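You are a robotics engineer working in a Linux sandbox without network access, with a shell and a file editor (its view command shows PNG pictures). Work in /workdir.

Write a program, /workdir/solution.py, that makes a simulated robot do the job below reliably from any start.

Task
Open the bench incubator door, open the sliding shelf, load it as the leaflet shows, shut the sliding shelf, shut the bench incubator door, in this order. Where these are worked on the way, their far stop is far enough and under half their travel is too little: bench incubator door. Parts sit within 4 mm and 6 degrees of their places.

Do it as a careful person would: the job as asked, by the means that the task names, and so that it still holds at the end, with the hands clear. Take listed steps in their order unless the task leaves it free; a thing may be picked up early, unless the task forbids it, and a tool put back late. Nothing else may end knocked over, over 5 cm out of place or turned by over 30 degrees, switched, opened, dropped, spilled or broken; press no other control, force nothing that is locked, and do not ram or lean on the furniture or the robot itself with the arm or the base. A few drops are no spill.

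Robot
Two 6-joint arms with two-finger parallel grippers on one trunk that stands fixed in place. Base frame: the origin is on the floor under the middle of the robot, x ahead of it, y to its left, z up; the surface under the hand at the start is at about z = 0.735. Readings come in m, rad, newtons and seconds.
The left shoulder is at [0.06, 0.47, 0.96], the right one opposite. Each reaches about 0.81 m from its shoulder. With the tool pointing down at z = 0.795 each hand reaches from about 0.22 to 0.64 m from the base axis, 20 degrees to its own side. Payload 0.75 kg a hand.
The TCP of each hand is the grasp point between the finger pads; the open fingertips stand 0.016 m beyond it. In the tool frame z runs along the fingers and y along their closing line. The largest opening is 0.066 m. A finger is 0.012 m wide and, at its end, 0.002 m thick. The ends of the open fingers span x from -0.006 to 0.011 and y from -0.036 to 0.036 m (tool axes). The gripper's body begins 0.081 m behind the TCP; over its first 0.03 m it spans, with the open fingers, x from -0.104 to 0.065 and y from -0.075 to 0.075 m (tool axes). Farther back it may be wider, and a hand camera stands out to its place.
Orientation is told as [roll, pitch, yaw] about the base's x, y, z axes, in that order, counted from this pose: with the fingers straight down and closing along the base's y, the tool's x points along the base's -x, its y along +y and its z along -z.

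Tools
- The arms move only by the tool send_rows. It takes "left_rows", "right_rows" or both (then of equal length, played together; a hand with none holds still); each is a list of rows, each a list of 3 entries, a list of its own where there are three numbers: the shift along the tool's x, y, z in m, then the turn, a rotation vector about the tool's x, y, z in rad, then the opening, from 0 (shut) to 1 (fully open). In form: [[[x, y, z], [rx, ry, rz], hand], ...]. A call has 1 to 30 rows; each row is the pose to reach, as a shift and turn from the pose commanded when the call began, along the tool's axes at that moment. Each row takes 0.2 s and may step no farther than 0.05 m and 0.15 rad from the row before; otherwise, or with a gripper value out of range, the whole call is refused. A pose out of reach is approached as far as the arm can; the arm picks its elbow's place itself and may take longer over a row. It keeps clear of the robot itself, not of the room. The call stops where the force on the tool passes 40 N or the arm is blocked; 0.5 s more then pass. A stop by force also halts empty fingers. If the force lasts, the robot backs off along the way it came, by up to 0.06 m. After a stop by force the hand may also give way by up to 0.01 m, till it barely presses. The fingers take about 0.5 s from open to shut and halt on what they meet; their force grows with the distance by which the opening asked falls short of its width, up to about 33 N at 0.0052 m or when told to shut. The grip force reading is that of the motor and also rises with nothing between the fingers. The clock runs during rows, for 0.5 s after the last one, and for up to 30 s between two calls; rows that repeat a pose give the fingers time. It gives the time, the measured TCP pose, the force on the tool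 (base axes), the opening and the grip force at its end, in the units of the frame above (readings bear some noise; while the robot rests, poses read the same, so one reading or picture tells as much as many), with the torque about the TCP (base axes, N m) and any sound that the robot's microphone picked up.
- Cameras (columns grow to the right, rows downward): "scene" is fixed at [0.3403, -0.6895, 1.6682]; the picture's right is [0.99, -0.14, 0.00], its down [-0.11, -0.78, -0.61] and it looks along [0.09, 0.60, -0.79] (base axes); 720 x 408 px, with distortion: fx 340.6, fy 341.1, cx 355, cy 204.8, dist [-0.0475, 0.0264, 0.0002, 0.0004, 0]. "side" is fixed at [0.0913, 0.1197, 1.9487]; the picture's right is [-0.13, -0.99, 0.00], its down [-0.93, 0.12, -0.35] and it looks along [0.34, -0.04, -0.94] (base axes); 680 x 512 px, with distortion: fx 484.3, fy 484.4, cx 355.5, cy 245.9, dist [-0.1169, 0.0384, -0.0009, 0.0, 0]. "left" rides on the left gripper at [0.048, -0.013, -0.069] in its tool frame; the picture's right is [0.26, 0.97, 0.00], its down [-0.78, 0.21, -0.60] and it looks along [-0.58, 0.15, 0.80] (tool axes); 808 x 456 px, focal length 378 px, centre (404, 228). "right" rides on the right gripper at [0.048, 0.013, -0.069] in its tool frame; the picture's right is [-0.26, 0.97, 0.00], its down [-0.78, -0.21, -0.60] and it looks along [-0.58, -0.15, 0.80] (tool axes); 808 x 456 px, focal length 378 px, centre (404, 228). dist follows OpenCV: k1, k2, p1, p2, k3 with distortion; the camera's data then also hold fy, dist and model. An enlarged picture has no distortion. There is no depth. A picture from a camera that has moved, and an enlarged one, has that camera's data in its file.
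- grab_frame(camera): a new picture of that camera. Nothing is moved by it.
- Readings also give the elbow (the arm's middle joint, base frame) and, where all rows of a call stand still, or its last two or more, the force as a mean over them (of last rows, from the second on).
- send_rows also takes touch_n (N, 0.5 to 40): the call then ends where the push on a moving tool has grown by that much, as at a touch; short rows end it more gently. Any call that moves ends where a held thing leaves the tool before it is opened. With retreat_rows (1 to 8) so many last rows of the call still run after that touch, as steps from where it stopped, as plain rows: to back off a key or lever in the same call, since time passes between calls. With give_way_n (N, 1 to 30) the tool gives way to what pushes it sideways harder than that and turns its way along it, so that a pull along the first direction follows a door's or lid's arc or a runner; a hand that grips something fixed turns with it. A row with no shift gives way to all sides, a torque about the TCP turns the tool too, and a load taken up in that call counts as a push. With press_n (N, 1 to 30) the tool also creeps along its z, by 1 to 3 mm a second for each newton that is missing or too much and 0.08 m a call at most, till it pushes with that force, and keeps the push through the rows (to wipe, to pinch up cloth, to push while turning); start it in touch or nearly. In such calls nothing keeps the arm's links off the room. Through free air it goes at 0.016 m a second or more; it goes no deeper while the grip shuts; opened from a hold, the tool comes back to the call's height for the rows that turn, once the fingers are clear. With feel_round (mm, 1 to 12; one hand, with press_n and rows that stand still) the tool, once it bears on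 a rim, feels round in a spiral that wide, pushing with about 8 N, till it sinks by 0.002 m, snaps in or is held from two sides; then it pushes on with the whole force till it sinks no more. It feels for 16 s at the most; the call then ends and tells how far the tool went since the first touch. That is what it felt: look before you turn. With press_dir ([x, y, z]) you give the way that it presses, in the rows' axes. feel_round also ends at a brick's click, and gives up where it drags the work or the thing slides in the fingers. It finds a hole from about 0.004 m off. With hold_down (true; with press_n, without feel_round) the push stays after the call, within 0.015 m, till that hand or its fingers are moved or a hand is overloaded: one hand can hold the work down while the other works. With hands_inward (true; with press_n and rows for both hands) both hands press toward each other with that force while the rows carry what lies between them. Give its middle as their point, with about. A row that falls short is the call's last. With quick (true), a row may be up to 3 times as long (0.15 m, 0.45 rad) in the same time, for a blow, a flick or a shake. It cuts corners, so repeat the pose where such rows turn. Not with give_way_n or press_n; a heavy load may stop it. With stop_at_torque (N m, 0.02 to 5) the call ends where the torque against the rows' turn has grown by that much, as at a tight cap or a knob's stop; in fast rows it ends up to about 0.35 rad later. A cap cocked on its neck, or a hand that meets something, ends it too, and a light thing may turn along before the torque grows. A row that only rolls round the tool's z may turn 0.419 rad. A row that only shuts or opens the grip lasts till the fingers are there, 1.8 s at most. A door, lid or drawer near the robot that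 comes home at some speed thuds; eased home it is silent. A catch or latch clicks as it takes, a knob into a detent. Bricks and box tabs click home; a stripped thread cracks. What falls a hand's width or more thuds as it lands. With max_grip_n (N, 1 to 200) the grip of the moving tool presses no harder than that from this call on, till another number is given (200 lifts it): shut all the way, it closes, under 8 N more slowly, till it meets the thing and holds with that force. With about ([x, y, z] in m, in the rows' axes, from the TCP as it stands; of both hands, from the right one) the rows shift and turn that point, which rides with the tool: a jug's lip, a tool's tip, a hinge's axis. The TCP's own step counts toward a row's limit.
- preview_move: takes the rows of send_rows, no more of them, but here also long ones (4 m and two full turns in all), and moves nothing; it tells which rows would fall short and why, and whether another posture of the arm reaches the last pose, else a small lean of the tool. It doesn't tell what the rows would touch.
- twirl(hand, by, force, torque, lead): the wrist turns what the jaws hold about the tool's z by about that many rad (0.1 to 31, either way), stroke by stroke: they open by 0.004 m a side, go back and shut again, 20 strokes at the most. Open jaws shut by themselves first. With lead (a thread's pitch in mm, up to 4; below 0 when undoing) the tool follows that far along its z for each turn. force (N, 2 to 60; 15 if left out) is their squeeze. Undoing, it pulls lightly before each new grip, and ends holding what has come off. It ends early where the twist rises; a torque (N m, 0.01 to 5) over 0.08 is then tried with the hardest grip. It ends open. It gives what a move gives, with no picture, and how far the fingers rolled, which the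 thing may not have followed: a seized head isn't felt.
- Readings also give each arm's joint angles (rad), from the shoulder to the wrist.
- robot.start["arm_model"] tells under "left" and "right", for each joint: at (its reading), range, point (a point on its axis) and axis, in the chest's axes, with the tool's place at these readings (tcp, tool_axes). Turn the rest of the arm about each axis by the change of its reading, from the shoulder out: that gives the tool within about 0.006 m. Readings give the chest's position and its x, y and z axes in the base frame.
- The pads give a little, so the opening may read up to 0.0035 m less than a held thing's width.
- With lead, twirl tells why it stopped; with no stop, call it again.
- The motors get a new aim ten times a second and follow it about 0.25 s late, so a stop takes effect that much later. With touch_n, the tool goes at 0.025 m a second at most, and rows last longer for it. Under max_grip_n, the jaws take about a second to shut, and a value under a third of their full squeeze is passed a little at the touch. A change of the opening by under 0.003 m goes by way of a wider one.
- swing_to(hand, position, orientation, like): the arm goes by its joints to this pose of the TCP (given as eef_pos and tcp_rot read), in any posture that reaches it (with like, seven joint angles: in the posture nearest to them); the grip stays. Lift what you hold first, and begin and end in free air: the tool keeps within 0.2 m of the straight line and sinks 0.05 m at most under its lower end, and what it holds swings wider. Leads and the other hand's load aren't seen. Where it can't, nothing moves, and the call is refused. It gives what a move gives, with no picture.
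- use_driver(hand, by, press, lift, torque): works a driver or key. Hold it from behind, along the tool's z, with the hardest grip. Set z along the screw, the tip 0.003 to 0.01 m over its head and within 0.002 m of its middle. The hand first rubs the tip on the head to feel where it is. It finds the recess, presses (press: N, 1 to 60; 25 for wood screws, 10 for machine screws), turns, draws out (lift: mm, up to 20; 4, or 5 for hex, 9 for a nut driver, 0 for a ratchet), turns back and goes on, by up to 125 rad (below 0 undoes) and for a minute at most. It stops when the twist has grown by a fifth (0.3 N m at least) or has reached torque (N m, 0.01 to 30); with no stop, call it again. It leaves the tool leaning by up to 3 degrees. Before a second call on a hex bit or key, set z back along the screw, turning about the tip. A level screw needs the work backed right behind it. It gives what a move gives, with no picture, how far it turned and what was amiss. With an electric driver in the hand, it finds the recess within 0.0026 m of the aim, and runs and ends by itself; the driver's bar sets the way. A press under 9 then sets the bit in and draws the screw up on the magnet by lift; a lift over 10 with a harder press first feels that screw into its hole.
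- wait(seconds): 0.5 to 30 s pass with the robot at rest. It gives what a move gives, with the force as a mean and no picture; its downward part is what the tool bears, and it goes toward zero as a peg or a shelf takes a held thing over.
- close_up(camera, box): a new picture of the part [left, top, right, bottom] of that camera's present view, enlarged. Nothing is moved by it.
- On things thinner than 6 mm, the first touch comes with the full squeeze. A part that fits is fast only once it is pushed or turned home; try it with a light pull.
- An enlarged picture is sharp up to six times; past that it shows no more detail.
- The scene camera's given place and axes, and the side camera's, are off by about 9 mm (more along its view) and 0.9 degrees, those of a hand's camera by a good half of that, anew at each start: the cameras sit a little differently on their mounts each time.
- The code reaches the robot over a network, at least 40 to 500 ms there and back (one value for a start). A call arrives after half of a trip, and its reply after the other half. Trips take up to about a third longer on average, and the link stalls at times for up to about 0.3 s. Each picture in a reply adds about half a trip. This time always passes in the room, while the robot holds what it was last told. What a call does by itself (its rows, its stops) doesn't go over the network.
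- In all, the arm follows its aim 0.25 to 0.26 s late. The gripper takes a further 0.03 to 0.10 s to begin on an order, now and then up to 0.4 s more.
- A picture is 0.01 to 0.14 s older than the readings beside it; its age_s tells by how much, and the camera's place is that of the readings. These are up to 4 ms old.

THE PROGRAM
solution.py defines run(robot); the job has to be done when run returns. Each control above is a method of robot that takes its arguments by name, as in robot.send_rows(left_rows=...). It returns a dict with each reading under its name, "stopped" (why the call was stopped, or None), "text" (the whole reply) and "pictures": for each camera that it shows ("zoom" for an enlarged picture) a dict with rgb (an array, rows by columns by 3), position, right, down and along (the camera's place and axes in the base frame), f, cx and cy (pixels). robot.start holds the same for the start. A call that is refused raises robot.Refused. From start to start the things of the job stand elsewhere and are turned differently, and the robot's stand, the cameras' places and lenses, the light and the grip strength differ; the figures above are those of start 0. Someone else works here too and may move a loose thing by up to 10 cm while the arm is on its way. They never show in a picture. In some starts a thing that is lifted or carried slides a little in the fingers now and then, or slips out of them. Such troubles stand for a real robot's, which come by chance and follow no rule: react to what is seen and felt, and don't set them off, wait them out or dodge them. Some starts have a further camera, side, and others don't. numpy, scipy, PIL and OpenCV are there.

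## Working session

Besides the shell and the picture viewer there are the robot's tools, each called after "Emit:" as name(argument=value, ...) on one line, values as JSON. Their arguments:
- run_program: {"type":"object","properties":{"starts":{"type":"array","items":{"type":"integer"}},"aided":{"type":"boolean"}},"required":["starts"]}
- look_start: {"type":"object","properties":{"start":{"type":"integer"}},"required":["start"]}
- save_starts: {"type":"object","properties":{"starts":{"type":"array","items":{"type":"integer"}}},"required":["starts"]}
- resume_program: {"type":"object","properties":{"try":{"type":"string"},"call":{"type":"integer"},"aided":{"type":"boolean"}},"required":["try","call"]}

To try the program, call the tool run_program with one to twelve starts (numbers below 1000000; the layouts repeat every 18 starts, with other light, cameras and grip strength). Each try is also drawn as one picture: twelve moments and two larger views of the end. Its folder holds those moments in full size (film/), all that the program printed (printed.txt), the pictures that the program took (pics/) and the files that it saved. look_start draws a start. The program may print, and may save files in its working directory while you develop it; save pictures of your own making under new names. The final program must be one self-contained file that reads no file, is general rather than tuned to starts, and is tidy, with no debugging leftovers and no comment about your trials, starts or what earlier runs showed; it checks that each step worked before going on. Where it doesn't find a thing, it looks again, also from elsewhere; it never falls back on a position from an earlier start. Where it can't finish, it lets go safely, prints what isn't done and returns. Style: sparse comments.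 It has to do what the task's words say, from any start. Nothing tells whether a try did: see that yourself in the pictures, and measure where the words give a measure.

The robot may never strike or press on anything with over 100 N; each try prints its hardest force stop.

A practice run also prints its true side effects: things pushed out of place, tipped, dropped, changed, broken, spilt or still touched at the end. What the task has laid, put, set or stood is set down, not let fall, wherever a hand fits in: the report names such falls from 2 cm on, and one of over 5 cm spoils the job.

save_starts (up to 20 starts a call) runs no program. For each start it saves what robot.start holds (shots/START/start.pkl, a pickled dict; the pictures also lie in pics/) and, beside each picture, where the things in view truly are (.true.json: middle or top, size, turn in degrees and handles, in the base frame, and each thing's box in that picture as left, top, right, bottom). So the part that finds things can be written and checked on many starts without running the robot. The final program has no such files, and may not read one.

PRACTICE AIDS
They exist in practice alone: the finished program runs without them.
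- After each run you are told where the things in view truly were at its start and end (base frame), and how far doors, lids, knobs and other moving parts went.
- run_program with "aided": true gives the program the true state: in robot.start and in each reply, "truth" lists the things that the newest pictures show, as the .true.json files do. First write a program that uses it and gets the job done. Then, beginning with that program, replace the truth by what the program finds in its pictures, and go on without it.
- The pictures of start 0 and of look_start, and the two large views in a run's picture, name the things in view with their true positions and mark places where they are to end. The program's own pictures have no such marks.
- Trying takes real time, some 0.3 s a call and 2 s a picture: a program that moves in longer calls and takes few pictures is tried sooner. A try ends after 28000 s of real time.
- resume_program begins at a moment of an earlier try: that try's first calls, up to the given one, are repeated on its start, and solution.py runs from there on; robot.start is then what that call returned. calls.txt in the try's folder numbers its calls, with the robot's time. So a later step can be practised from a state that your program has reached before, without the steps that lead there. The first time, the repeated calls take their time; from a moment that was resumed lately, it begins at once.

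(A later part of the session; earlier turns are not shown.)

```bash
cd /workdir; cat src/a_arm.py src/b_solid.py
```

```text
"""Load a bench incubator as its leaflet shows, with two soft arms and their hand cameras."""
import copy
import itertools

import cv2
import numpy as np
from scipy import ndimage, sparse
from scipy.sparse.csgraph import dijkstra
from scipy.spatial.transform import Rotation

DOWN = np.diag([-1.0, 1.0, -1.0])
SPAN = 0.066
TIP = 0.0164
PAD = 0.0033
WRIST = np.array([0, 0, 0, 1, 1, 1])
RANDOM = np.random.default_rng(0)


class Retry(Exception):
    """A step went wrong in a way that a fresh attempt can mend."""


# ---------------------------------------------------------------- geometry

def turn(vector):
    return cv2.Rodrigues(np.asarray(vector, float).reshape(3, 1))[0]


def rotvec(matrix):
    return Rotation.from_matrix(matrix).as_rotvec()


def about(axis, angles):
    angles = np.asarray(angles, float)
    i, j = (axis + 1) % 3, (axis + 2) % 3
    out = np.zeros(angles.shape + (3, 3))
    out[..., axis, axis] = 1
    out[..., i, i] = out[..., j, j] = np.cos(angles)
    out[..., j, i] = np.sin(angles)
    out[..., i, j] = -np.sin(angles)
    return out


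def pose(rotation, place=(0, 0, 0)):
    out = np.zeros(np.shape(rotation)[:-2] + (4, 4))
    out[..., :3, :3], out[..., :3, 3], out[..., 3, 3] = rotation, place, 1
    return out


def flat(x=0.0, y=0.0, z=0.0, yaw=0.0):
    return pose(about(2, yaw), (x, y, z))


def twist(six):
    return pose(turn(six[3:]), six[:3])


def inverse(frame):
    return np.linalg.inv(frame)


def carry(frame, points):
    return np.asarray(points, float) @ frame[:3, :3].T + frame[:3, 3]


def yaw_of(frame):
    return np.arctan2(frame[1, 0], frame[0, 0])


def wrap(angle, period=2 * np.pi):
    return (angle + period / 2) % period - period / 2


def norm(vectors):
    return np.linalg.norm(vectors, axis=-1)


def unit(vectors):
    return vectors / (norm(vectors)[..., None] + 1e-12)


def between(first, last, count):
    spin = rotvec(last[:3, :3] @ first[:3, :3].T)
    return np.array([pose(turn(spin * t) @ first[:3, :3], first[:3, 3] * (1 - t) + last[:3, 3] * t)
                     for t in np.linspace(0, 1, count)])


# ---------------------------------------------------------------- arms

class Link:
    """The robot together with its latest readings."""

    def __init__(self, robot):
        self.robot = robot
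        self.readings = robot.start

    def call(self, name, **arguments):
        try:
            reply = getattr(self.robot, name)(**arguments)
        except self.robot.Refused as refusal:
            raise Retry(f"{name} was refused: {refusal}") from None
        if "time_s" in reply:
            self.readings = reply
        return reply


class Arm:
    """One arm, steered in true joint angles: the readings plus the calibrated offsets."""

    def __init__(self, link, name):
        self.link, self.name = link, name
        self.side = 1 if name == "left" else -1
        start = link.robot.start
        model = start["arm_model"][name]
        points = np.array(model["point"])
        upper = points[3] - points[1]
        self.shoulder = points[1] + start["chest position"]
        self.upper, self.fore = norm(upper), norm(points[5] - points[3])
        self.hand = norm(model["tcp"] - points[5])
        self.crook = np.arccos(upper[2] / self.upper) - model["at"][1]
        self.limits = np.array(model["range"])[[0, 1, 3, 4, 5, 6]] + [0.17, -0.17]
        self.offsets = np.zeros(6)
        self.mount = self.given_mount = inverse(self.read_pose()) @ given_camera(start["pictures"][name])
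        self.ordered = self.open_shot = None
        self.opening = SPAN
        self.heading = np.zeros(6)
        self.trim = np.zeros(6)
        self.aimed = self.q

    def frames(self, q):
        """Tool pose, a point on each joint's axis, and the axes."""
        q = np.asarray(q, float)
        waist = about(2, q[..., 0])
        fore = waist @ about(1, q[..., 1] + q[..., 2])
        rolled = fore @ about(2, q[..., 3])
        tool = rolled @ about(1, q[..., 4]) @ about(2, q[..., 5])
        elbow = self.shoulder + self.upper * (waist @ about(1, q[..., 1] + self.crook))[..., 2]
        wrist = elbow + self.fore * fore[..., 2]
        shoulder = np.broadcast_to(self.shoulder, elbow.shape)
        points = np.stack([shoulder, shoulder, elbow, wrist, wrist, wrist], -2)
        axes = np.stack([waist[..., 2], waist[..., 1], waist[..., 1],
                         fore[..., 2], rolled[..., 1], tool[..., 2]], -2)
        return pose(tool, wrist + self.hand * tool[..., 2]), points, axes

    def forward(self, q):
        return self.frames(q)[0]

    def angles(self, tool):
        tool = np.asarray(tool)
        reach = tool[..., :3, 3] - self.hand * tool[..., :3, 2] - self.shoulder
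        cosine = (norm(reach) ** 2 - self.upper ** 2 - self.fore ** 2) / (2 * self.upper * self.fore)
        bend = np.arccos(np.clip(cosine, -1, 1))
        waist = np.arctan2(reach[..., 1], reach[..., 0])
        lean = (np.arctan2(norm(reach[..., :2]), reach[..., 2])
                - np.arctan2(self.fore * np.sin(bend), self.upper + self.fore * np.cos(bend)))
        rest = np.swapaxes(about(2, waist) @ about(1, lean + bend), -1, -2) @ tool[..., :3, :3]
        return np.stack([waist, lean - self.crook, bend + self.crook,
                         np.arctan2(rest[..., 1, 2], rest[..., 0, 2]),
                         np.arccos(np.clip(rest[..., 2, 2], -1, 1)),
                         np.arctan2(rest[..., 2, 1], -rest[..., 2, 0])], -1)

    def allows(self, q, slack=0.0):
        inside = (q > self.limits[:, 0] - slack) & (q < self.limits[:, 1] + slack)
        return inside.all(-1) & (q[..., 2] - self.crook > 0.36 - slack) & (q[..., 4] > 0.3 - slack)

    def read_pose(self):
        readings = self.link.readings
        rotation = Rotation.from_euler("xyz", readings[self.name + "_tcp_rot"]).as_matrix() @ DOWN
        return pose(rotation, readings[self.name + "_eef_pos"])

    @property
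    def q(self):
        return self.angles(self.read_pose()) + self.offsets

    @property
    def tool(self):
        return self.forward(self.q)

    @property
    def gap(self):
        return self.link.readings[self.name + "_opening"]

    def order_for(self, q, heading):
        """The pose to command so that sag and friction leave the joints at q."""
        tool, points, axes = self.frames(q)
        weights = ((2, 7.8, (points[1] + points[2]) / 2), (3, 8.8, (points[2] + points[3]) / 2),
                   (5, 8.8, carry(tool, [-0.01, 0, -0.11])))
        torque = np.zeros(6)
        for joints, weight, place in weights:
            torque[:joints] += (axes * np.cross(place - points, [0, 0, -weight])).sum(1)[:joints]
        sag = torque * [0, 0.003, 0.0022, 0.011, 0, 0]
        friction = np.abs(torque) * [0, 0.0016, 0, 0, 0, 0] + [0.0037, 0.008, 0.009, 0.0027, 0.004, 0.0035]
        return self.forward(q - self.offsets - sag + friction * heading + self.trim)

    def resync(self):
        """Make the commanded pose known again, where the arm stands."""
        self.heading, self.trim, self.aimed = np.zeros(6), np.zeros(6), self.q
        order = self.order_for(self.q, self.heading)
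        angles = Rotation.from_matrix(order[:3, :3] @ DOWN).as_euler("xyz")
        self.ordered = self.read_pose()
        self.link.call("swing_to", hand=self.name, position=order[:3, 3].tolist(), orientation=angles.tolist())
        self.ordered = order

    def play(self, path, **options):
        """Send one row for each set of joint angles."""
        if self.ordered is None:
            self.resync()
        orders, last = [self.ordered], self.aimed
        for q in path:
            self.heading = np.clip(self.heading + (q - last) / 0.0005, -1, 1)
            order, last = self.order_for(q, self.heading), q
            step = inverse(orders[-1]) @ order
            count = int(max(norm(step[:3, 3]) / 0.048, norm(rotvec(step[:3, :3])) / 0.145))
            orders.extend(between(orders[-1], order, count + 2)[1:])
        self.aimed = last
        for first in range(1, len(orders), 30):
            self.send(orders[first:first + 30], **options)

    def send(self, orders, **options):
        steps = inverse(self.ordered) @ np.array(orders)
        rows = [[step[:3, 3].tolist(), rotvec(step[:3, :3]).tolist(), self.opening / SPAN] for step in steps]
        reply = self.link.call("send_rows", **{self.name + "_rows": rows}, **options)
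        self.ordered = None if reply["stopped"] else orders[-1]
        if reply["stopped"]:
            self.aimed = self.q
            raise Retry(f"the {self.name} arm was stopped: {reply['stopped']}")

    def follow(self, corners, pace=0.035, **options):
        """Go through joint angles, easing in and out; pace is the longest step of a row."""
        corners = np.vstack([self.aimed, corners])
        steps = np.diff(corners, axis=0)
        sizes = np.maximum(norm(steps * [0.5, 0.4, 0.3, 0.2, 0.2, 0]), 0.27 * np.abs(steps[:, 0] - steps[:, 5]))
        along = np.r_[0, np.cumsum(sizes + 1e-9)]
        for count in itertools.count(2):
            row = np.arange(count)
            speeds = np.minimum(pace, np.minimum(0.008 * (row + 1) ** 1.3, 0.0012 * (count - row) ** 2))
            if speeds.sum() >= along[-1]:
                break
        marks = np.cumsum(speeds) / speeds.sum() * along[-1]
        self.play(np.stack([np.interp(marks, along, joint) for joint in corners.T], 1), **options)

    def line(self, goal, pace=0.02, **options):
        self.follow(self.angles(between(self.forward(self.aimed), goal, 9)[1:]), pace, **options)

    def relax(self):
        """Order the pose that the arm has, so that it stops pushing."""
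        self.aimed, self.heading = self.q, np.zeros(6)
        self.play([self.aimed])

    def aim(self, goal, point):
        """Trim the wrist so that the shoulder alone takes a point of the hand to its place at goal.

        The heavy joints stick and slip, so they rest; a fading shake frees the light ones of friction.
        """
        self.aimed, self.heading = self.q, np.zeros(6)
        for done in range(5):
            q = self.q
            for _ in range(2):
                tool, points, axes = self.frames(q)
                here = carry(tool, point)
                effect = np.c_[np.cross(axes, here - points), 0.05 * axes[:, 2]].T * [0, 1, 0, 1, 1, 1]
                error = np.r_[carry(goal, point) - here, 0.05 * rotvec(goal[:3, :3] @ tool[:3, :3].T)[2]]
                q = q + np.linalg.solve(effect.T @ effect + 1e-4 * np.eye(6), effect.T @ error)
            change = np.clip((q - self.q) * WRIST, -0.05, 0.05)
            dbg('      aim', effect @ change * 1e3, (q - self.q) * 1e3)  # DEV
            if done and norm(effect @ change) < 0.0003 + 0.0001 * done:
                break
            self.trim += self.aimed - self.q
            self.aimed = self.q + change
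            self.send([self.order_for(self.aimed + WRIST * shake / 1000, self.heading)
                       for shake in (13, -13, 10, -10, 7, -6, 4, 0)])

    def dip(self, height):
        """Lower the hand to a height by the shoulder alone."""
        tool = self.forward(self.aimed)
        self.follow(self.aimed + np.eye(6)[1] * (tool[2, 3] - height) / norm((tool[:3, 3] - self.shoulder)[:2]), 0.003)

    def grip(self, opening, **options):
        if self.ordered is None:
            self.resync()
        self.opening = float(np.clip(opening, 0, SPAN))
        self.send([self.ordered], **options)

    def look(self):
        shot = Shot(self, self.link.call("grab_frame", camera=self.name)["pictures"][self.name])
        if self.opening == SPAN:
            self.open_shot = shot
        return shot


def given_camera(picture):
    axes = np.stack([picture["right"], picture["down"], picture["along"]], 1)
    return pose(Rotation.from_matrix(axes).as_matrix(), picture["position"])


# ---------------------------------------------------------------- solids

CORNERS = np.array(list(itertools.product((-1, 1), repeat=3)), float)[:, ::-1]


def block(x, y, z, frame=np.eye(4)):
    """The eight corners of a box, from its limits in mm."""
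    limits = np.array([x, y, z]) / 1000
    return carry(frame, limits.mean(1) + CORNERS * np.ptp(limits, axis=1) / 2)[None]


def loft(*sections):
    """Solids between rectangles (z, x from, x to, y from, y to) in mm."""
    rings = [[(x, y, z) for y in (y0, y1) for x in (x0, x1)] for z, x0, x1, y0, y1 in sections]
    return np.array([a + b for a, b in zip(rings, rings[1:])]) / 1000


def join(*solids):
    return np.concatenate([np.zeros((0, 8, 3)), *solids])


FINGER = loft((16.4, -1.7, 8.5, 0, 2), (-52, -23, 30, 0, 25), (-75, -17, 24, 0, 25))
PALM = join(loft((-75, -20, 19, -75, 75), (-97.5, -27, 19, -75, 75)),
            loft((-97, -38, 14, -15, 15), (-133, -42, 18, -18, 18)),
            loft((-92, -106, -80, -21, 21), (-137, -106, -30, -21, 21)),
            loft((-68, 44, 62, -25, -3), (-91, 19, 65, -26, 0)))
WRIST_LINK = join(block((-15, 14), (-27, 27), (-12, 62)), block((-36, 12), (-17, 17), (10, 67)))
FOREARM = loft((15, -18, 18, -24, 24), (-70, -22, 22, -27, 27), (-330, -40, 40, -40, 40))


def fingers(gap):
    one = FINGER + [0, gap / 2, 0]
    return join(one, one * [1, -1, 1])


def arm_solids(arm, q, gap, load=join()):
    """The solids of hand, load and forearm for each row of q."""
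    tool, points, axes = arm.frames(q)
    groups = [(tool, join(fingers(gap), PALM * [1, arm.side, 1], load))]
    for along, solid in ((axes[:, 5], WRIST_LINK), (axes[:, 3], FOREARM)):
        groups.append((pose(np.stack([np.cross(axes[:, 4], along), axes[:, 4], along], -1), points[:, 5]), solid))
    return np.concatenate([solids @ np.swapaxes(frames[:, None, :3, :3], -1, -2) + frames[:, None, None, :3, 3]
                           for frames, solids in groups], 1)


def box_axes(boxes):
    edges = boxes[:, [1, 2, 4]] - boxes[:, :1]
    return boxes.mean(1), unit(edges), norm(edges) / 2


def clearance(solids, boxes, enough=0.02):
    """For each group of convex solids, its separation from the nearest box (below zero: overlap)."""
    result = np.full(len(solids), enough)
    low, high = solids.min(2), solids.max(2)
    close = np.ones(solids.shape[:2] + (len(boxes),), bool)
    for axis in range(3):
        close &= low[..., axis, None] < boxes[..., axis].max(1) + enough
        close &= high[..., axis, None] > boxes[..., axis].min(1) - enough
    middles, axes, halves = box_axes(boxes)
    pairs = np.argwhere(close)
    for first in range(0, len(pairs), 3000):
        group, part, box = pairs[first:first + 3000].T
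        local = (solids[group, part] - middles[box, None]) @ np.swapaxes(axes[box], 1, 2)
        square = (np.maximum(local.min(1), -local.max(1)) - halves[box]).max(1)
        near = square < enough
        local, half = local[near], halves[box[near]]
        edges = local[:, [1, 2, 4, 5, 6, 7]] - local[:, [0, 0, 0, 1, 2, 3]]
        faces = np.cross(edges[:, [0, 0, 0, 1, 1]], edges[:, [1, 2, 5, 2, 5]])
        ways = unit(np.concatenate([faces, np.cross(edges[:, :, None], np.eye(3)).reshape(-1, 18, 3) + 1e-8], 1))
        spans = local @ np.swapaxes(ways, 1, 2)
        apart = np.maximum(spans.min(1), -spans.max(1)) - (np.abs(ways) @ half[:, :, None])[..., 0]
        np.minimum.at(result, group[near], np.maximum(square[near], apart.max(1, initial=-1)))
    return result


def hidden(eye, points, boxes):
    """Which points have a box between them and the eye."""
    middles, axes, halves = box_axes(boxes)
    start = np.einsum("bij,bj->bi", axes, eye - middles)[:, None]
    rays = (points - eye) @ np.swapaxes(axes, 1, 2) + 1e-12
    reach = np.abs((halves[:, None] - 0.0003) / rays)
    enter, leave = (-start / rays - reach).max(2), (-start / rays + reach).min(2)
    return ((enter < leave) & (enter > 0) & (leave < 1)).any(0)
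```

```bash
cd /workdir; cat src/e_scene.py
```

```text
# ---------------------------------------------------------------- what is on the bench

TABLE = 0.735
TRAY_HEIGHT = 0.024
LIGHT, PINK, ORANGE, YELLOW = np.array([(0.6, 0.6, 0.6), (1.4, -1, -0.4), (1, 0, -1), (0.5, 0.5, -1)])
BLUE = -ORANGE


class Nest:
    """Four corner guides on the shelf, in mm."""

    def __init__(self, x, y, length, width, arm, height, tint):
        self.frame, self.height = flat(x / 1000, y / 1000), height / 1000
        shape = np.array([(0, 0), (0, -arm), (2.3, -arm), (2.3, 2.3), (-arm, 2.3), (-arm, 0)]) + [length / 2, width / 2]
        corners = [(shape * [i, j] + [x, y], i * j) for i in (1, -1) for j in (1, -1)]
        self.edges = tinted(tint, *[prism(corner[::way], 0, height) for corner, way in corners])
        self.solid = join(*[block(*corner[[k, 3]].T, (0, height)) for corner, _ in corners for k in (1, 5)])


NESTS = {"pan": Nest(64.2, -52.6, 53, 133, 16, 7.5, -LIGHT), "logger": Nest(74.5, 89, 33, 53, 10, 7, -LIGHT),
         "carrier": Nest(-17.7, 89, 131, 89, 16, 6, -LIGHT), "orange": Nest(-20, -12.7, 75.3, 53.3, 10, 60.5, ORANGE),
         "blue": Nest(-20, -99, 75.3, 53.3, 10, 60.5, BLUE)}
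WELLS = [(42, 22.25), (42, -22.25), (-42, -22.25), (-42, 22.25)]

SHELF = join(block((-90, 92), (-138, 138), (-4, 0)), *[nest.solid for nest in NESTS.values()])
SHELF_HANDLE = block((-115, -91), (27, 35), (0, 37))
SHELF_EDGES = np.concatenate([nest.edges for nest in NESTS.values()])

FRONT = pose(np.array([[0, 0, -1], [-1, 0, 0], [0, 1, 0]]))
CABINET = join(block((0, 245), (-164, 164), (204, 239)), block((0, 245), (-164, 164), (0, 79)),
               block((0, 245), (146, 164), (0, 239)), block((0, 245), (-164, -146), (0, 239)),
               block((225, 245), (-164, 164), (0, 239)), block((-10, 4), (-177, -163), (65, 207)))
CABINET_EDGES = moved(FRONT, tinted(-LIGHT, outline(rectangle(52, 16.2, 65.1, 224.1), 0.4),
                                    outline(rectangle(52, 16.2, 123.4, 224.1), 0.4),
                                    outline(rectangle(322, 21.5, 0, 222), 0.4, 6)))
DOOR = block((-14, 1), (8.5, 335), (65, 206))
DOOR_HANDLE = block((-53, -14), (303, 317), (100, 192))
DOOR_EDGES = tinted(LIGHT, outline(rectangle(14.6, 326.2, -6.8, 171.6), 206.6, 4))
GROUND = join(block((-200, 182), (-900, 900), (0, 838)), block((200, 1000), (-900, 900), (0, 1000 * TABLE)))
ROOM = join(block((-600, 500), (640, 900), (0, 900)), block((10, 300), (195, 640), (0, 85)),
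            block((70, 300), (195, 640), (0, 285)))


class Grasp:
    """A hold with the pads, bite above their tips, at (x, y, z) of a thing (mm)."""

    def __init__(self, width, x, z, pitch, flip=0, yaw=0.0, roll=0.0, y=0.0, bite=5, slack=14, cost=0.0):
        rotation = about(2, yaw) @ about(0, roll) @ about(1, pitch) @ about(2, flip * np.pi) @ DOWN
        self.pads = np.array([PAD, 0, TIP - bite / 1000])
        self.tool = pose(rotation, np.array([x, y, z]) / 1000) @ flat(*-self.pads)
        self.width, self.ajar, self.wide = np.array([width, width + 4, width + slack]) / 1000
        self.cost = cost + 2 * pitch ** 2 + 2 * roll ** 2 + abs(x) / 20
        self.args = (width, x, round(z), pitch, flip, round(yaw, 1), roll)  # DEV

    def holds(self, gap):
        return max(self.width - 0.005, self.width / 2) < gap < self.width + 0.003


class Kind:
    """A sort of thing. Its mark is the patch by which it is spotted: tint, outline and place (mm)."""

    def __init__(self, name, tint, mark, mark_at, edges, solid, turns, grasps, sink=0.0, raised=0.0):
        self.name, self.tint, self.mark, self.mark_at = name, tint, mark, np.array(mark_at) / 1000
        self.edges, self.solid, self.grasps, self.sink = np.concatenate(edges), join(*solid), grasps, sink
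        self.turns = flat(yaw=np.arange(turns) * 2 * np.pi / turns)
        self.round, self.raised = turns > 2, raised


def flask(name, tint):
    cap = moved(pose(about(1, -np.pi / 2), (0, 0, 0.0147)), prism(circle(10.4, count=24), 43, 58.5, step=1.5))
    liquid = prism(rectangle(67.3, 44.1), 1.6, 6.4)
    grasps = [Grasp(50, x, z, pitch, flip, cost=z / 6 - 2)
              for x in (-10, 0, 8) for z in (14, 20) for pitch in LEANS for flip in (0, 1)]
    grasps += [Grasp(21, -51, 14.7, pitch, flip, roll=roll, bite=4.5, slack=8) for flip in (0, 1)
               for pitch in (0, -0.2, -0.35, -0.45, -0.55, -0.7) for roll in (0, -0.3, -0.45, -0.55, -0.65)]
    return Kind(name + " flask", tint, rectangle(25.9, 39.8), (15, 0, 26.3),
                [tinted(tint, outline(rectangle(25.9, 39.8, 15), 26.3, 1.5), cap),
                 tinted(PINK, liquid[liquid[:, 0, 0] < -0.01])],
                [block((-36, 36), (-25, 25), (0, 26)), block((-59, -36), (-10.5, 10.5), (4, 25.5))],
                1, grasps, raised=TRAY_HEIGHT)


LEANS = (-0.75, -0.5, -0.25, 0, 0.25, 0.5, 0.75)
FLASKS = {"orange": flask("orange", ORANGE), "blue": flask("blue", BLUE)}
LOGGER = Kind("logger", YELLOW + LIGHT / 3, rectangle(49, 29), (0, 0, 17),
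              [tinted(YELLOW + LIGHT / 3, prism(rectangle(50, 30), 0, 20, 3.5, 1.5)),
               tinted(-YELLOW, outline(rectangle(38.2, 16.3, 0, 4.5), 20, 1.5))],
              [block((-25, 25), (-15, 15), (0, 20))], 2,
              [Grasp(width, 0, z, pitch, yaw=yaw, cost=z / 6 - 2) for width, yaw in ((30, 0), (50, np.pi / 2))
               for z in (12, 15) for pitch in LEANS + (-0.62, 0.62)])
PAN = Kind("pan", LIGHT / 2, rectangle(123, 43), (0, 0, 20),
           [tinted(LIGHT, outline(rectangle(120.5, 41), 19.4))], [block((-65, 65), (-25, 25), (0, 24))], 2,
           [Grasp(50, x, 12, pitch) for x in (-30, 0, 30) for pitch in LEANS])
PAN_PINCH = Grasp(2.4, 64, 23.3, 0.52, 1, np.pi / 2, y=-12)
PAN_WAY = np.array([flat(-0.012, 0.089), flat(0.054, 0.087, 0, 0.17), flat(0.062, 0.03)]) @ flat(yaw=np.pi / 2)
CARRIER = Kind("carrier", -LIGHT / 2, rectangle(128, 86), (0, 0, 4),
               [tinted(-LIGHT, outline(rectangle(128, 86), 4))],
               [block((-64, 64), (-43, 43), (0, 4)), block((-3, 3), (-19, 19), (0, 34))], 2,
               [Grasp(6, 0, 20, pitch, yaw=np.pi / 2) for pitch in LEANS]
               + [Grasp(38, 0, 20, pitch, cost=25) for pitch in LEANS])
DISH = Kind("dish", PINK + LIGHT / 3, circle(18.3), (0, 0, 7),
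            [tinted(PINK, outline(circle(16.9, count=60), 4.5)), tinted(LIGHT, prism(circle(19.25), 4.5, 12))],
            [block((-19.3, 19.3), (-8, 8), (0, 12), flat(yaw=k * np.pi / 4)) for k in range(4)], 24,
            [Grasp(38.5, 0, 10 + 3 * abs(pitch), pitch) for pitch in (-0.45, -0.3, -0.15, 0, 0.15, 0.3, 0.45)], 0.005)
STOCK = {DISH: 4, LOGGER: 1, CARRIER: 1, PAN: 1, FLASKS["orange"]: 3, FLASKS["blue"]: 3}
```

```bash
cd /workdir; cat src/f_find.py src/g_plan.py
```

```text
# ---------------------------------------------------------------- finding things

CELL = 0.002
GOOD_FIT = 0.33
AREA = np.array([(0.18, -0.7), (0.76, 0.72)])


def likeness(shot, tint):
    """How much of a tint each pixel has, against the picture's own grey."""
    rgb = cv2.blur(shot.rgb, (3, 3)).astype(np.float32) + 20
    return np.log(rgb) @ np.float32(tint) * 2.5


def slopes(shots, tint, low, size, height, blockers):
    """A map, at one height, of how the likeness to a tint changes, averaged over the pictures."""
    total, views = np.zeros((2, *size), np.float32), np.full(size, 0.15, np.float32)
    for shot in shots:
        first, last = (np.clip((shot.eye[:2] + reach - low) / CELL, 0, size).astype(int) for reach in (-0.3, 0.3))
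        if min(last - first) < 8:
            continue
        window = np.s_[first[0]:last[0], first[1]:last[1]]
        points = np.dstack([*(np.mgrid[window] * CELL + low[:, None, None]), np.full(last - first, height)])
        coarse = points[2::4, 2::4]
        seen = shot.shows(coarse.reshape(-1, 3), blockers).reshape(coarse.shape[:2]).astype(np.float32)
        seen = cv2.resize(seen, points.shape[1::-1]) > 0.99
        weight = seen * unit(shot.eye - points)[..., 2] ** 2
        pixels = shot.project(points).astype(np.float32)
        level = cv2.remap(likeness(shot, tint), pixels[..., 0], pixels[..., 1], cv2.INTER_LINEAR)
        slope = np.array(np.gradient(cv2.GaussianBlur(level, (0, 0), 0.8)))
        total[(..., *window)] += weight * slope / (np.hypot(*slope) + 0.15)
        views[window] += weight
    return total / views


def spot(kind, shots, floor, blockers, area=AREA, most=3):
    """Fits of the likeliest things of a kind that stand at the height of floor."""
    size = ((area[1] - area[0]) / CELL).astype(int)
    field = slopes(shots, kind.tint, area[0], size, floor + kind.mark_at[2], blockers)
    yaws, scores = np.arange(1 if kind.round else 30) * np.pi / 30, []
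    for yaw in yaws:
        shape = np.zeros((91, 91), np.uint8)
        corners = kind.mark @ about(2, yaw)[:2, :2].T / (1000 * CELL) + 45
        cv2.fillPoly(shape, [np.round(corners[:, ::-1] * 16).astype(np.int32)], 255, cv2.LINE_AA, 4)
        pattern = np.array(np.gradient(shape.astype(np.float32)))
        pattern /= np.hypot(*pattern).sum()
        scores.append(sum(cv2.filter2D(field[k], -1, pattern[k], borderType=cv2.BORDER_CONSTANT) for k in (0, 1)))
    best, fits = np.max(scores, 0), []
    for _ in range(most):
        i, j = np.unravel_index(best.argmax(), size)
        if best[i, j] < 0.12:
            break
        place = flat(*(area[0] + CELL * np.array([i, j])), floor, yaws[np.argmax([score[i, j] for score in scores])])
        spread = [0.005, 0.005, 0.005, 0, 0, 0 if kind.round else 0.12]
        fit = max((Fit(kind.edges, place @ flat(yaw=yaw) @ flat(-kind.mark_at[0]), shots, spread, blockers)
                   for yaw in (0, np.pi)), key=lambda fit: fit.support * fit.count)
        fit.score = best[i, j]
        fits.append(fit)
        cv2.circle(best, (int(j), int(i)), 15, 0, -1)
    return fits


def find_cabinet(shots):
    """The incubator's frame, by way of its two red displays."""
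    digits = [np.zeros((0, 3))]
    for shot in shots:
        red, green, blue = cv2.split(shot.rgb.astype(np.float32))
        lit = (red > 90) & (red > 2.5 * np.maximum(green, blue)) & (cv2.blur(green, (9, 9)) < 60)
        digits.append(shot.on_level(np.argwhere(lit)[:, ::-1], TABLE + 0.224))
    digits = np.concatenate(digits)[:, :2]
    digits = digits[((digits > AREA[0]) & (digits < AREA[1])).all(1)]
    if len(digits) < 30:
        return None
    some = digits[::1 + len(digits) // 500]
    crowd = (np.abs(some[:, None] - some) < [0.02, 0.065]).all(2)
    x, y = np.percentile(some[crowd[crowd.sum(1).argmax()]], [10, 90], axis=0).mean(0)
    fit = max((Fit(CABINET_EDGES, flat(x, y + 0.094 + shift, TABLE), shots, [0.015, 0.015, 0.006, 0, 0, 0.06])
               for shift in (-0.02, 0, 0.02)), key=lambda fit: fit.support)
    dbg('cabinet', len(digits), x, y + 0.094, fit.support, fit.count, fit.frame[:3, 3] * 1e3, np.degrees(yaw_of(fit.frame)))  # DEV
    return fit.frame if fit.support > 0.3 else None


# ---------------------------------------------------------------- planning

ROOMY = 0.012
TOUCHING = 500
DOOR_OPEN, SHELF_OUT = np.radians(80), 0.201
LEVERS = np.array([0.55, 0.5, 0.4, 0.22, 0.22, 0.11])
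UP = np.array([0, 0, 1.0])


class Thing:
    def __init__(self, kind, frame):
        self.kind, self.frame = kind, frame
        self.lost = self.seated = False

    @property
    def solid(self):
        return carry(self.frame, self.kind.solid)

    @property
    def points(self):
        return carry(self.frame, self.kind.edges[::5, 0])


class Bench:
    """Where everything is believed to be."""

    def __init__(self, cabinet):
        self.cabinet = cabinet
        self.angle, self.deck = 0.0, self.deck_at(0)
        self.things, self.tray = [], join()

    def door_at(self, angle):
        return self.cabinet @ flat(-0.0038, -0.17, 0, angle)

    def deck_at(self, out):
        return self.cabinet @ flat(0.1187 - out, 0, 0.088)

    @property
    def out(self):
        return -(inverse(self.deck_at(0)) @ self.deck)[0, 3]

    def bearing(self, tool):
        """The angle of the door at which its handle would be at this hand."""
        x, y = (inverse(self.door_at(0)) @ tool)[:2, 3]
        return np.arctan2(-x, y)

    def on_shelf(self, thing):
        return thing.frame[2, 3] > self.deck[2, 3] - 0.01

    def slide(self, deck):
        for thing in filter(self.on_shelf, self.things):
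            thing.frame = deck @ inverse(self.deck) @ thing.frame
        self.deck = deck

    def opened(self, out):
        later = copy.copy(self)
        later.angle, later.deck = DOOR_OPEN, self.deck_at(out)
        return later

    def fittings(self):
        return join(carry(self.door_at(self.angle), join(DOOR, DOOR_HANDLE)), carry(self.deck, join(SHELF, SHELF_HANDLE)))

    def furniture(self):
        return join(GROUND, self.tray, carry(self.cabinet, join(ROOM, CABINET)), self.fittings())

    def solids(self, without=None):
        return join(self.furniture(), *[thing.solid for thing in self.things if thing is not without])

    def fit(self, thing, shots, doubt):
        spread = [doubt, doubt, 0.002, 0, 0, 0 if thing.kind.round else 20 * doubt]
        fit = Fit(thing.kind.edges, thing.frame, shots, spread, self.solids(thing))
        dbg('    fit', thing.kind.name, len(shots), round(fit.support, 2), fit.count, fit.change * 1e3, 'off', off(thing.kind, fit.frame))  # DEV
        return fit

    def refit(self, thing, shots, doubt):
        fit = self.fit(thing, shots, doubt)
        if fit.support > GOOD_FIT:
            thing.frame, thing.lost = fit.frame, False
        return fit.support > GOOD_FIT

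    def misses(self, thing, shot, blockers):
        """Whether a picture has a good view of a thing's place, and the thing is not there."""
        blockers, sight = join(blockers, self.solids(thing)), shot.eye - thing.frame[:3, 3]
        if norm(sight) > 0.3 or unit(sight)[2] < 0.6 or shot.shows(thing.points, blockers).mean() < 0.4:
            return False
        fit = Fit(thing.kind.edges, thing.frame, [shot], [0.003, 0.003, 0.002, 0, 0, 0.03], blockers)
        if fit.support < GOOD_FIT: dbg('    MISSES?', thing.kind.name, round(fit.support, 2), fit.count, sight, off(thing.kind, thing.frame))  # DEV
        return fit.count > 30 and fit.support < 0.6 * GOOD_FIT


class Seat:
    """A place in the leaflet's load, on the shelf or on what is in another seat."""

    def __init__(self, kind, nest, offset, base=None):
        self.kind, self.nest, self.offset, self.base, self.thing = kind, NESTS[nest], offset, base, None

    def frame(self, bench):
        if self.base and self.base.thing:
            return self.base.thing.frame @ self.offset
        return bench.deck @ self.nest.frame @ self.offset

    def goal(self, bench):
        """Where a full grip can bring the thing: above the pan's seat there is only room for a pinch."""
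        return bench.deck @ PAN_WAY[0] if self.kind is PAN else self.frame(bench)

    def refine(self, bench, shot, load, thing):
        blockers = join(load, bench.solids(thing))
        fit = Fit(SHELF_EDGES, bench.deck, [shot], [0.003, 0.003, 0, 0, 0, 0], blockers)
        dbg('    deck', round(fit.support, 2), fit.count, fit.change * 1e3, off(None, fit.frame))  # DEV


def leaflet():
    carrier, across = Seat(CARRIER, "carrier", flat()), flat(yaw=np.pi / 2)
    return [Seat(PAN, "pan", across), Seat(LOGGER, "logger", across), carrier,
            *[Seat(DISH, "carrier", flat(x / 1000, y / 1000, 0.004), carrier) for x, y in WELLS],
            *[Seat(kind, name, flat(z=0.026 * level)) for name, kind in FLASKS.items() for level in range(3)]]


def shifted(frames, shifts):
    return frames + pose(np.zeros(np.shape(shifts) + (3,)), shifts) * [[1], [1], [1], [0]]


def hazard(arm, tools, gap, world, load=join(), roomy=ROOMY):
    """How risky each pose of the hand is; over TOUCHING where it is out of reach or touches something."""
    q = arm.angles(tools)
    allowed = arm.allows(q)
    result, q = np.full(allowed.shape, 10.0 * TOUCHING), q[allowed]
    costs = 60 * (0.55 - q[:, 4]).clip(0) + 20 * (0.5 - q[:, 2] + arm.crook).clip(0)
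    costs += 40 * (0.15 - np.minimum(q - arm.limits[:, 0], arm.limits[:, 1] - q)).clip(0).sum(1)
    for first in range(0, len(q), 1000):
        solids = arm_solids(arm, q[first:first + 1000], min(gap, SPAN), load)
        room = clearance(solids.reshape(-1, 1, 8, 3), world, roomy).reshape(solids.shape[:2])
        costs[first:first + 1000] += (17 * (1 - room / roomy) ** 3 + TOUCHING * (room < 0.0005)).sum(1)
    result[allowed] = costs
    return result


def way_out(arm, tool, gap, world, length, load=join()):
    """The pose that the roomiest straight move of this length, more or less upward, leads to."""
    ways = unit(np.vstack([UP, -tool[:3, 2], *[np.c_[circle(lean, count=12), np.ones(12)] for lean in (0.3, 0.8, 2)]]))
    tools = shifted(tool, ways[:, None] * np.linspace(0, length, int(length / 0.005))[1:, None])
    return tools[np.argmin(hazard(arm, tools, gap, world, load).mean(1) + 0.7 * (np.arange(len(ways)) > 1)), -1]


def depth_of(kind, frame, world):
    """How far a thing has to rise to be above whatever hems it in."""
    lifts = np.arange(0.004, 0.075, 0.001)
    free = clearance(carry(frame, kind.solid) + lifts[:, None, None, None] * UP, world) > 0.0035
    return lifts[free.argmax()] + kind.sink


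def levelled(arm, q, up, wanted):
    """Joint angles with the hand tipped about the wrist, so that its direction up points as wanted."""
    tool, points, _ = arm.frames(q)
    now = tool[:, :3, :3] @ up
    axis = np.cross(now, wanted)
    spin = unit(axis) * np.arctan2(norm(axis), (now * wanted).sum(1))[:, None]
    rotation = Rotation.from_rotvec(spin).as_matrix() @ tool[:, :3, :3]
    return arm.angles(pose(rotation, points[:, 5] + arm.hand * rotation[..., 2]))


class Roadmap:
    """Legs through free air between two sets of joint angles. A load, whose upward axis is up, stays level."""

    def __init__(self, arm, ends, gap, world, load=join(), up=None):
        self.arm, self.ends, self.gap, self.world, self.load, self.up = arm, np.array(ends), gap, world, load, up
        self.at_ends = self.room(self.ends)

    def room(self, q):
        return clearance(arm_solids(self.arm, q, self.gap, self.load), self.world, 0.03)

    def free(self, q, margin):
        near_ends = (self.at_ends - 0.001 + 0.07 * norm((q[:, None] - self.ends) * LEVERS)).min(1)
        return self.arm.allows(q, 0.06) & (self.room(q) > np.minimum(margin, near_ends))

    def leg(self, first, last):
        share = np.linspace(0, 1, 3 + int(norm((last - first) * LEVERS) / 0.008))[:, None]
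        q = first + share * (last - first)
        if self.up is None:
            return q
        ups = self.arm.forward([first, last])[:, :3, :3] @ self.up
        return levelled(self.arm, q, self.up, unit(ups[0] + share * (ups[1] - ups[0])))

    def stops(self, count, daring):
        share = RANDOM.uniform(-1.5, 2.5, (count, 1)).clip(0, 1)
        noise = RANDOM.normal(size=(count, 6)) / LEVERS * RANDOM.choice([0, 0.2, 1], (count, 1)) * daring
        tools = self.arm.forward(self.ends[0] + share * (self.ends[1] - self.ends[0]) + noise)
        q = self.arm.angles(shifted(tools, RANDOM.uniform(0, (1.06 - tools[:, 2, 3:]).clip(0.03)) * UP))
        return q if self.up is None else levelled(self.arm, q, self.up, UP)

    def search(self, nodes, margin):
        costs = norm((nodes[:, None] - nodes) * LEVERS) + 0.1
        legs = {}
        for _ in range(2000):
            before, chain = dijkstra(costs, indices=1, return_predecessors=True)[1], [0]
            while before[chain[-1]] >= 0:
                chain.append(before[chain[-1]])
            for a, b in itertools.pairwise(chain):
                if (a, b) not in legs:
                    q = self.leg(nodes[a], nodes[b])
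                    if (np.abs(np.diff(q, axis=0)).max() > 0.25 or not self.free(q[::6], margin).all()
                            or not self.free(q, margin).all()):
                        costs[a, b] = costs[b, a] = 0
                        break
                    legs[a, b] = q
            else:
                return [legs[pair] for pair in itertools.pairwise(chain)]
        return []

    def exits(self, end, stops, margin):
        """Corners of ways from an end to some of the stops, found by growing branches toward them."""
        branches, found = [[end]], []
        for number, stop in enumerate(stops):
            branch = min(branches[:1 + number % 3 * len(stops)], key=lambda way: norm((way[-1] - stop) * LEVERS))
            q = self.leg(branch[-1], stop)
            free = self.free(q[:20], margin)
            free = self.free(q, margin) if free.all() else free
            if free.all():
                found.append(branch[1:] + [stop])
                if len(found) == 4:
                    break
            elif free.argmin() > 3:
                branches.append(branch + [q[free.argmin() - 2]])
        return [corner for way in found for corner in way]

    def legs(self):
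        legs = self.search(self.ends, 0.02)
        for margin, daring in ((0.02, 0.05), (0.015, 0.1), (0.011, 0.07), (0.008, 0.15), (0.005, 0.1)):
            if legs:
                break
            stops = self.stops(200, daring)
            stops = stops[self.free(stops, margin)]
            exits = [self.exits(end, stops[30:], margin) for end in self.ends]
            if all(exits):
                legs = self.search(np.vstack([self.ends, *exits, stops[:30]]), margin)
        if not legs:
            raise Retry(f"no free way for the {self.arm.name} arm")
        return legs


def hold_costs(kind, holds, frames, world, seated=False):
    """The hazard of each hold (arm, grasp) at each frame, for each of the thing's equal turns."""
    frames = frames[..., None, :, :] @ kind.turns
    return np.array([hazard(arm, frames @ grasp.tool, grasp.ajar if seated else grasp.wide, world)
                     for arm, grasp in holds])


def in_the_open(kind, spots, world):
    """At which spots a thing can be lifted straight up, clear of everything."""
    solids = kind.solid @ np.swapaxes(spots[:, None, :3, :3], 2, 3) + spots[:, None, None, :3, 3]
    return np.all([clearance(solids + lift * UP, world) > 0.013 for lift in (0.016, 0.05, 0.08, 0.11)], 0)


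def free_spots(kind, world):
    yaws = np.arange(0, 2 * np.pi / len(kind.turns) - 0.01, np.pi / 8)
    spots = np.array([flat(x, y, TABLE, yaw) for x in np.arange(0.235, 0.56, 0.02)
                      for y in np.arange(-0.5, 0.66, 0.025) for yaw in yaws])
    spots = spots[(spots[:, 0, :3] @ kind.solid.reshape(-1, 3).T).min(1) + spots[:, 0, 3] > 0.21]
    return spots[in_the_open(kind, spots, world)]


class Move:
    """One carry: which arm takes the thing, how, and to which spot on the table (None: to its goal)."""

    def __init__(self, cost, thing, hold, spot=None):
        self.cost, self.thing, (self.arm, self.grasp), self.spot = cost, thing, hold, spot


class Router:
    """Ways to bring a thing to a goal, directly or by setting it down for another hold."""

    def __init__(self, arms, thing, goal, now, later, keep_clear=join()):
        self.thing, self.goal, self.keep_clear = thing, goal, keep_clear
        self.now, self.later = now.solids(thing), later.solids(thing)
        self.holds = list(itertools.product(arms, thing.kind.grasps))
        self.own = np.array([grasp.cost for _, grasp in self.holds])
        self.here = hold_costs(thing.kind, self.holds, thing.frame, self.now).min(1)
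        self.there = 2 * hold_costs(thing.kind, self.holds, goal, self.later, True).min(1)

    def direct(self):
        costs = self.here + self.own + self.there
        return Move(costs.min(), self.thing, self.holds[costs.argmin()])

    def best_at(self, spots, costs, world):
        order = np.argsort(costs.reshape(2, -1))[:, :5] + [[0], [len(costs) // 2]]
        order = order[costs[order] <= max(TOUCHING, costs.min())]
        low, high = (hold_costs(self.thing.kind, [self.holds[k] for k in order], shifted(spots, lift * UP), world)
                     for lift in (0, 0.06))
        totals = (low + high.clip(0, 100)).min(2) + costs[order, None]
        return totals.min(0), order[totals.argmin(0)]

    def relay(self):
        spots = free_spots(self.thing.kind, join(self.now, self.thing.solid, self.keep_clear))
        first, choice = self.best_at(spots, self.here + self.own, self.now)
        first += 15 + 10 * (norm((spots - self.thing.frame)[:, :2, 3]) + norm((spots - self.goal)[:, :2, 3]))
        usable = first <= max(TOUCHING, first.min())
        spots, first, choice = spots[usable], first[usable], choice[usable]
        placer = self.holds[self.there.argmin()][0]
        for onward in (self.there, self.there.min() + np.array([80 if arm is placer else 160 for arm, _ in self.holds])):
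            costs = first + self.best_at(spots, onward + self.own, self.later)[0]
            if costs.min() < TOUCHING:
                break
        return Move(costs.min(), self.thing, self.holds[choice[costs.argmin()]], spots[costs.argmin()])
```

```bash
cd /workdir; cat src/h_hand.py
```

```text
# ---------------------------------------------------------------- handling

GAZES = np.array([about(2, yaw) @ about(1, lean) @ about(0, roll) @ DOWN for yaw in np.arange(16) * np.pi / 8
                  for lean in (-0.7, -0.35, 0, 0.3, 0.6) for roll in (-0.35, 0, 0.35)])


class Hand(Arm):
    """An arm that knows the bench and handles the things on it."""

    def __init__(self, link, name):
        super().__init__(link, name)
        self.rest = flat(0.27, self.side * 0.45, 1.05) @ pose(DOWN)
        self.bench = self.other = self.thing = self.held = self.grasp = None

    @property
    def load(self):
        return carry(self.held, self.thing.kind.solid) if self.thing else join()

    @property
    def width(self):
        return self.grasp.width if self.thing else self.opening

    @property
    def world(self):
        return self.bench.solids(self.thing)

    def park(self):
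        if norm((self.tool - self.rest)[:3, 3]) > 0.02:
            self.travel(self.rest)

    def travel(self, tool):
        if tool is not self.rest:
            self.other.park()
        self.trim = np.zeros(6)
        up, pace = (self.held[:3, 2], 0.03) if self.thing else (None, 0.04)
        for leg in Roadmap(self, [self.aimed, self.angles(tool)], self.width, self.world, self.load, up).legs():
            self.follow(leg[1:], pace)

    def clear_of(self, tool, length):
        return way_out(self, tool, self.width, self.world, length, self.load)

    def back_off(self, length):
        self.line(self.clear_of(self.forward(self.aimed), length), 0.012)

    def views(self, points, without=None, distances=(0.17, 0.22, 0.28)):
        """Pictures of these points, each from another side."""
        sight = carry(self.mount, np.outer(distances, unit(np.array([0, -0.3, 1]))))
        tools = np.concatenate([pose(GAZES, points.mean(0) - GAZES @ reach) for reach in sight])
        tools = tools[hazard(self, tools, SPAN, self.world, roomy=0.03) < 1]
        blockers, sights = self.bench.solids(without), (tools @ self.mount)[:, :3, 3] - points.mean(0)
        shown = np.array([copy.copy(self.open_shot).stand(tool).shows(points, blockers).mean() for tool in tools])
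        merit = shown + 0.7 * unit(sights)[:, 2] - norm(sights) + RANDOM.normal(0, 0.02, len(tools))
        while (shown > 0.15).any():
            effort = norm((self.angles(tools) - self.aimed) * LEVERS)
            best = np.argmax(merit - 0.4 * effort + (shown > 0.15) * 100)
            self.travel(tools[best])
            if self.opening < SPAN:
                self.grip(SPAN)
            yield self.watch()
            shown[best] = 0
            merit -= 0.5 * np.exp(-(norm(unit(sights) - unit(sights[best])) / 0.4) ** 2)

    def watch(self):
        """Take a picture, and note which of the things that it should show are gone."""
        shot = self.look()
        blockers = carry(shot.tool, self.load)
        for thing in self.bench.things:
            if thing is not self.thing and not thing.seated and not thing.lost:
                thing.lost = self.bench.misses(thing, shot, blockers)
        return shot

    def find_again(self, thing):
        """Look at a thing where it is believed to be."""
        for shot in itertools.islice(self.views(thing.points, thing), 2):
            if self.bench.refit(thing, [shot], 0.008):
                return shot
        thing.lost = True
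        raise Retry(f"the {thing.kind.name} is not where it was")

    def reach(self, tool, tolerance=0.002):
        self.line(tool, 0.012)
        for _ in range(2):
            dbg('      reach', (self.tool - tool)[:3, 3] * 1e3)  # DEV
            if norm((self.tool - tool)[:3, 3]) < tolerance:
                return
            self.trim += 0.7 * (self.aimed - self.q).clip(-0.012, 0.012)
            self.play([self.aimed] * 2)
        if norm((self.tool - tool)[:3, 3]) > 0.005:
            raise Retry(f"something is in the way of the {self.name} hand")

    def pick(self, thing, grasp):
        kind, shots = thing.kind, [self.find_again(thing)]
        world = self.bench.solids(thing)
        hold = kind.turns[hold_costs(kind, [(self, grasp)], thing.frame, world).argmin()] @ grasp.tool
        self.opening = grasp.wide
        self.travel(self.clear_of(thing.frame @ hold, 0.035))
        shots.append(self.watch())
        if thing.lost:
            raise Retry(f"the {kind.name} has moved")
        self.bench.refit(thing, shots, 0.003)
        thing.lost = True
        self.reach(thing.frame @ hold)
        self.grip(0)
        dbg('    gripped', kind.name, self.gap, grasp.width)  # DEV
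        if not grasp.holds(self.gap):
            self.grip(grasp.wide)
            raise Retry(f"the grip missed the {kind.name}")
        slip = inverse(self.tool) @ thing.frame @ hold
        self.held = twist(np.r_[slip[:3, 3] * [1, 0, 1], rotvec(slip[:3, :3]) * [0, 1, 0]]) @ inverse(hold)
        self.thing, self.grasp, thing.lost = thing, grasp, False
        self.line(shifted(self.forward(self.aimed), max(depth_of(kind, thing.frame, world) + 0.002, 0.015) * UP), 0.008)
        self.see_load()

    def see_load(self):
        """Measure how the thing lies between the fingers."""
        if not self.grasp.holds(self.gap):
            raise Retry(f"the {self.thing.kind.name} slipped out")
        shot, give = self.watch(), 0.1 if self.width < 0.004 else 0.01
        fit = Fit(self.thing.kind.edges, shot.tool @ self.held, [shot], [0.006, 0.001, 0.006, give, 0.15, give],
                  self.world, shot.tool @ flat(*self.grasp.pads))
        dbg('    load', self.thing.kind.name, round(fit.support, 2), fit.count, fit.change * 1e3, self.gap, off(self.thing.kind, fit.frame))  # DEV
        if fit.support > GOOD_FIT:
            self.held = inverse(shot.tool) @ fit.frame
        return shot

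    def suited(self, frames):
        """That one of the frames, in any of the load's equal turns, which gives the hand most room."""
        frames = (frames[..., None, :, :] @ self.thing.kind.turns).reshape(-1, 4, 4)
        costs = hazard(self, frames @ inverse(self.held), self.grasp.ajar, self.world)
        return frames[np.argmin(costs + 10 * norm((frames - self.tool)[:, :3, 3]))]

    def bring(self, frame):
        """Carry the load to just above a frame."""
        depth = depth_of(self.thing.kind, frame, self.world)
        near = self.clear_of(self.holding_at(frame, depth), 0.025)
        self.back_off(0.02)
        self.travel(near)
        self.see_load()
        self.line(self.holding_at(frame, depth), 0.008)

    def holding_at(self, frame, lift=0.0):
        tool = frame @ inverse(self.held)
        q = self.angles(tool)
        if not self.allows(q, 0.06) or clearance(arm_solids(self, q[None], self.width), self.world)[0] < -0.002:
            raise Retry(f"the hand has no room to set the {self.thing.kind.name} down as it is held")
        return shifted(tool, lift * UP)

    def above(self, frame):
        return (self.tool - frame @ inverse(self.held))[2, 3]

    def set_down(self, frames):
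        frame = self.suited(frames)
        self.bring(frame)
        for press in (0.001, 0.003):
            self.line(self.holding_at(frame, -press), 0.005)
            if self.above(frame) < 0.001:
                break
        dbg('    down', self.above(frame) * 1e3)  # DEV
        if self.above(frame) > 0.004:
            raise Retry(f"the {self.thing.kind.name} met something on its way down")
        self.release(self.grasp.wide, 0.035)

    def insert(self, seat, frame):
        """Lower the load, which is just above the frame, into its seat."""
        kind, turned = self.thing.kind, inverse(seat.frame(self.bench)) @ frame
        depth = depth_of(kind, frame, self.world)
        for attempt in range(4):
            seat.refine(self.bench, self.see_load(), carry(self.tool, self.load), self.thing)
            frame = seat.frame(self.bench) @ turned
            self.aim(self.holding_at(frame, depth - 0.005), self.held[:3, 3])
            entered = max(depth - 0.013, -0.002)
            self.dip(self.holding_at(frame, entered)[2, 3])
            dbg('    dipped', depth, (self.tool @ self.held - frame)[:3, 3] * 1e3)  # DEV
            if self.above(frame) < depth - 0.007:
                self.line(self.holding_at(frame, -0.002), 0.008)
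                dbg('    lowered', (self.tool @ self.held - frame)[:3, 3] * 1e3)  # DEV
                if self.above(frame) < 0.003:
                    return self.release(self.grasp.ajar, 0.03 + depth)
            self.line(self.holding_at(frame, depth + 0.001), 0.008)
        raise Retry(f"the {kind.name} does not go into its place")

    def release(self, opening, length):
        self.relax()
        if self.thing:
            self.thing.frame, self.thing = self.tool @ self.held, None
        self.grip(opening)
        self.back_off(length)

    def recover(self):
        """Get clear after a mishap, and set down what is still in the hand."""
        self.trim = np.zeros(6)
        self.relax()
        if self.thing and not self.grasp.holds(self.gap):
            self.thing.lost = True
            self.release(self.grasp.ajar, 0.03)
        elif self.thing:
            self.back_off(0.03)
            self.see_load()
            self.set_down(free_spots(self.thing.kind, self.world))
        elif clearance(arm_solids(self, self.q[None], self.width), self.world)[0] < ROOMY:
            self.back_off(0.035)
```

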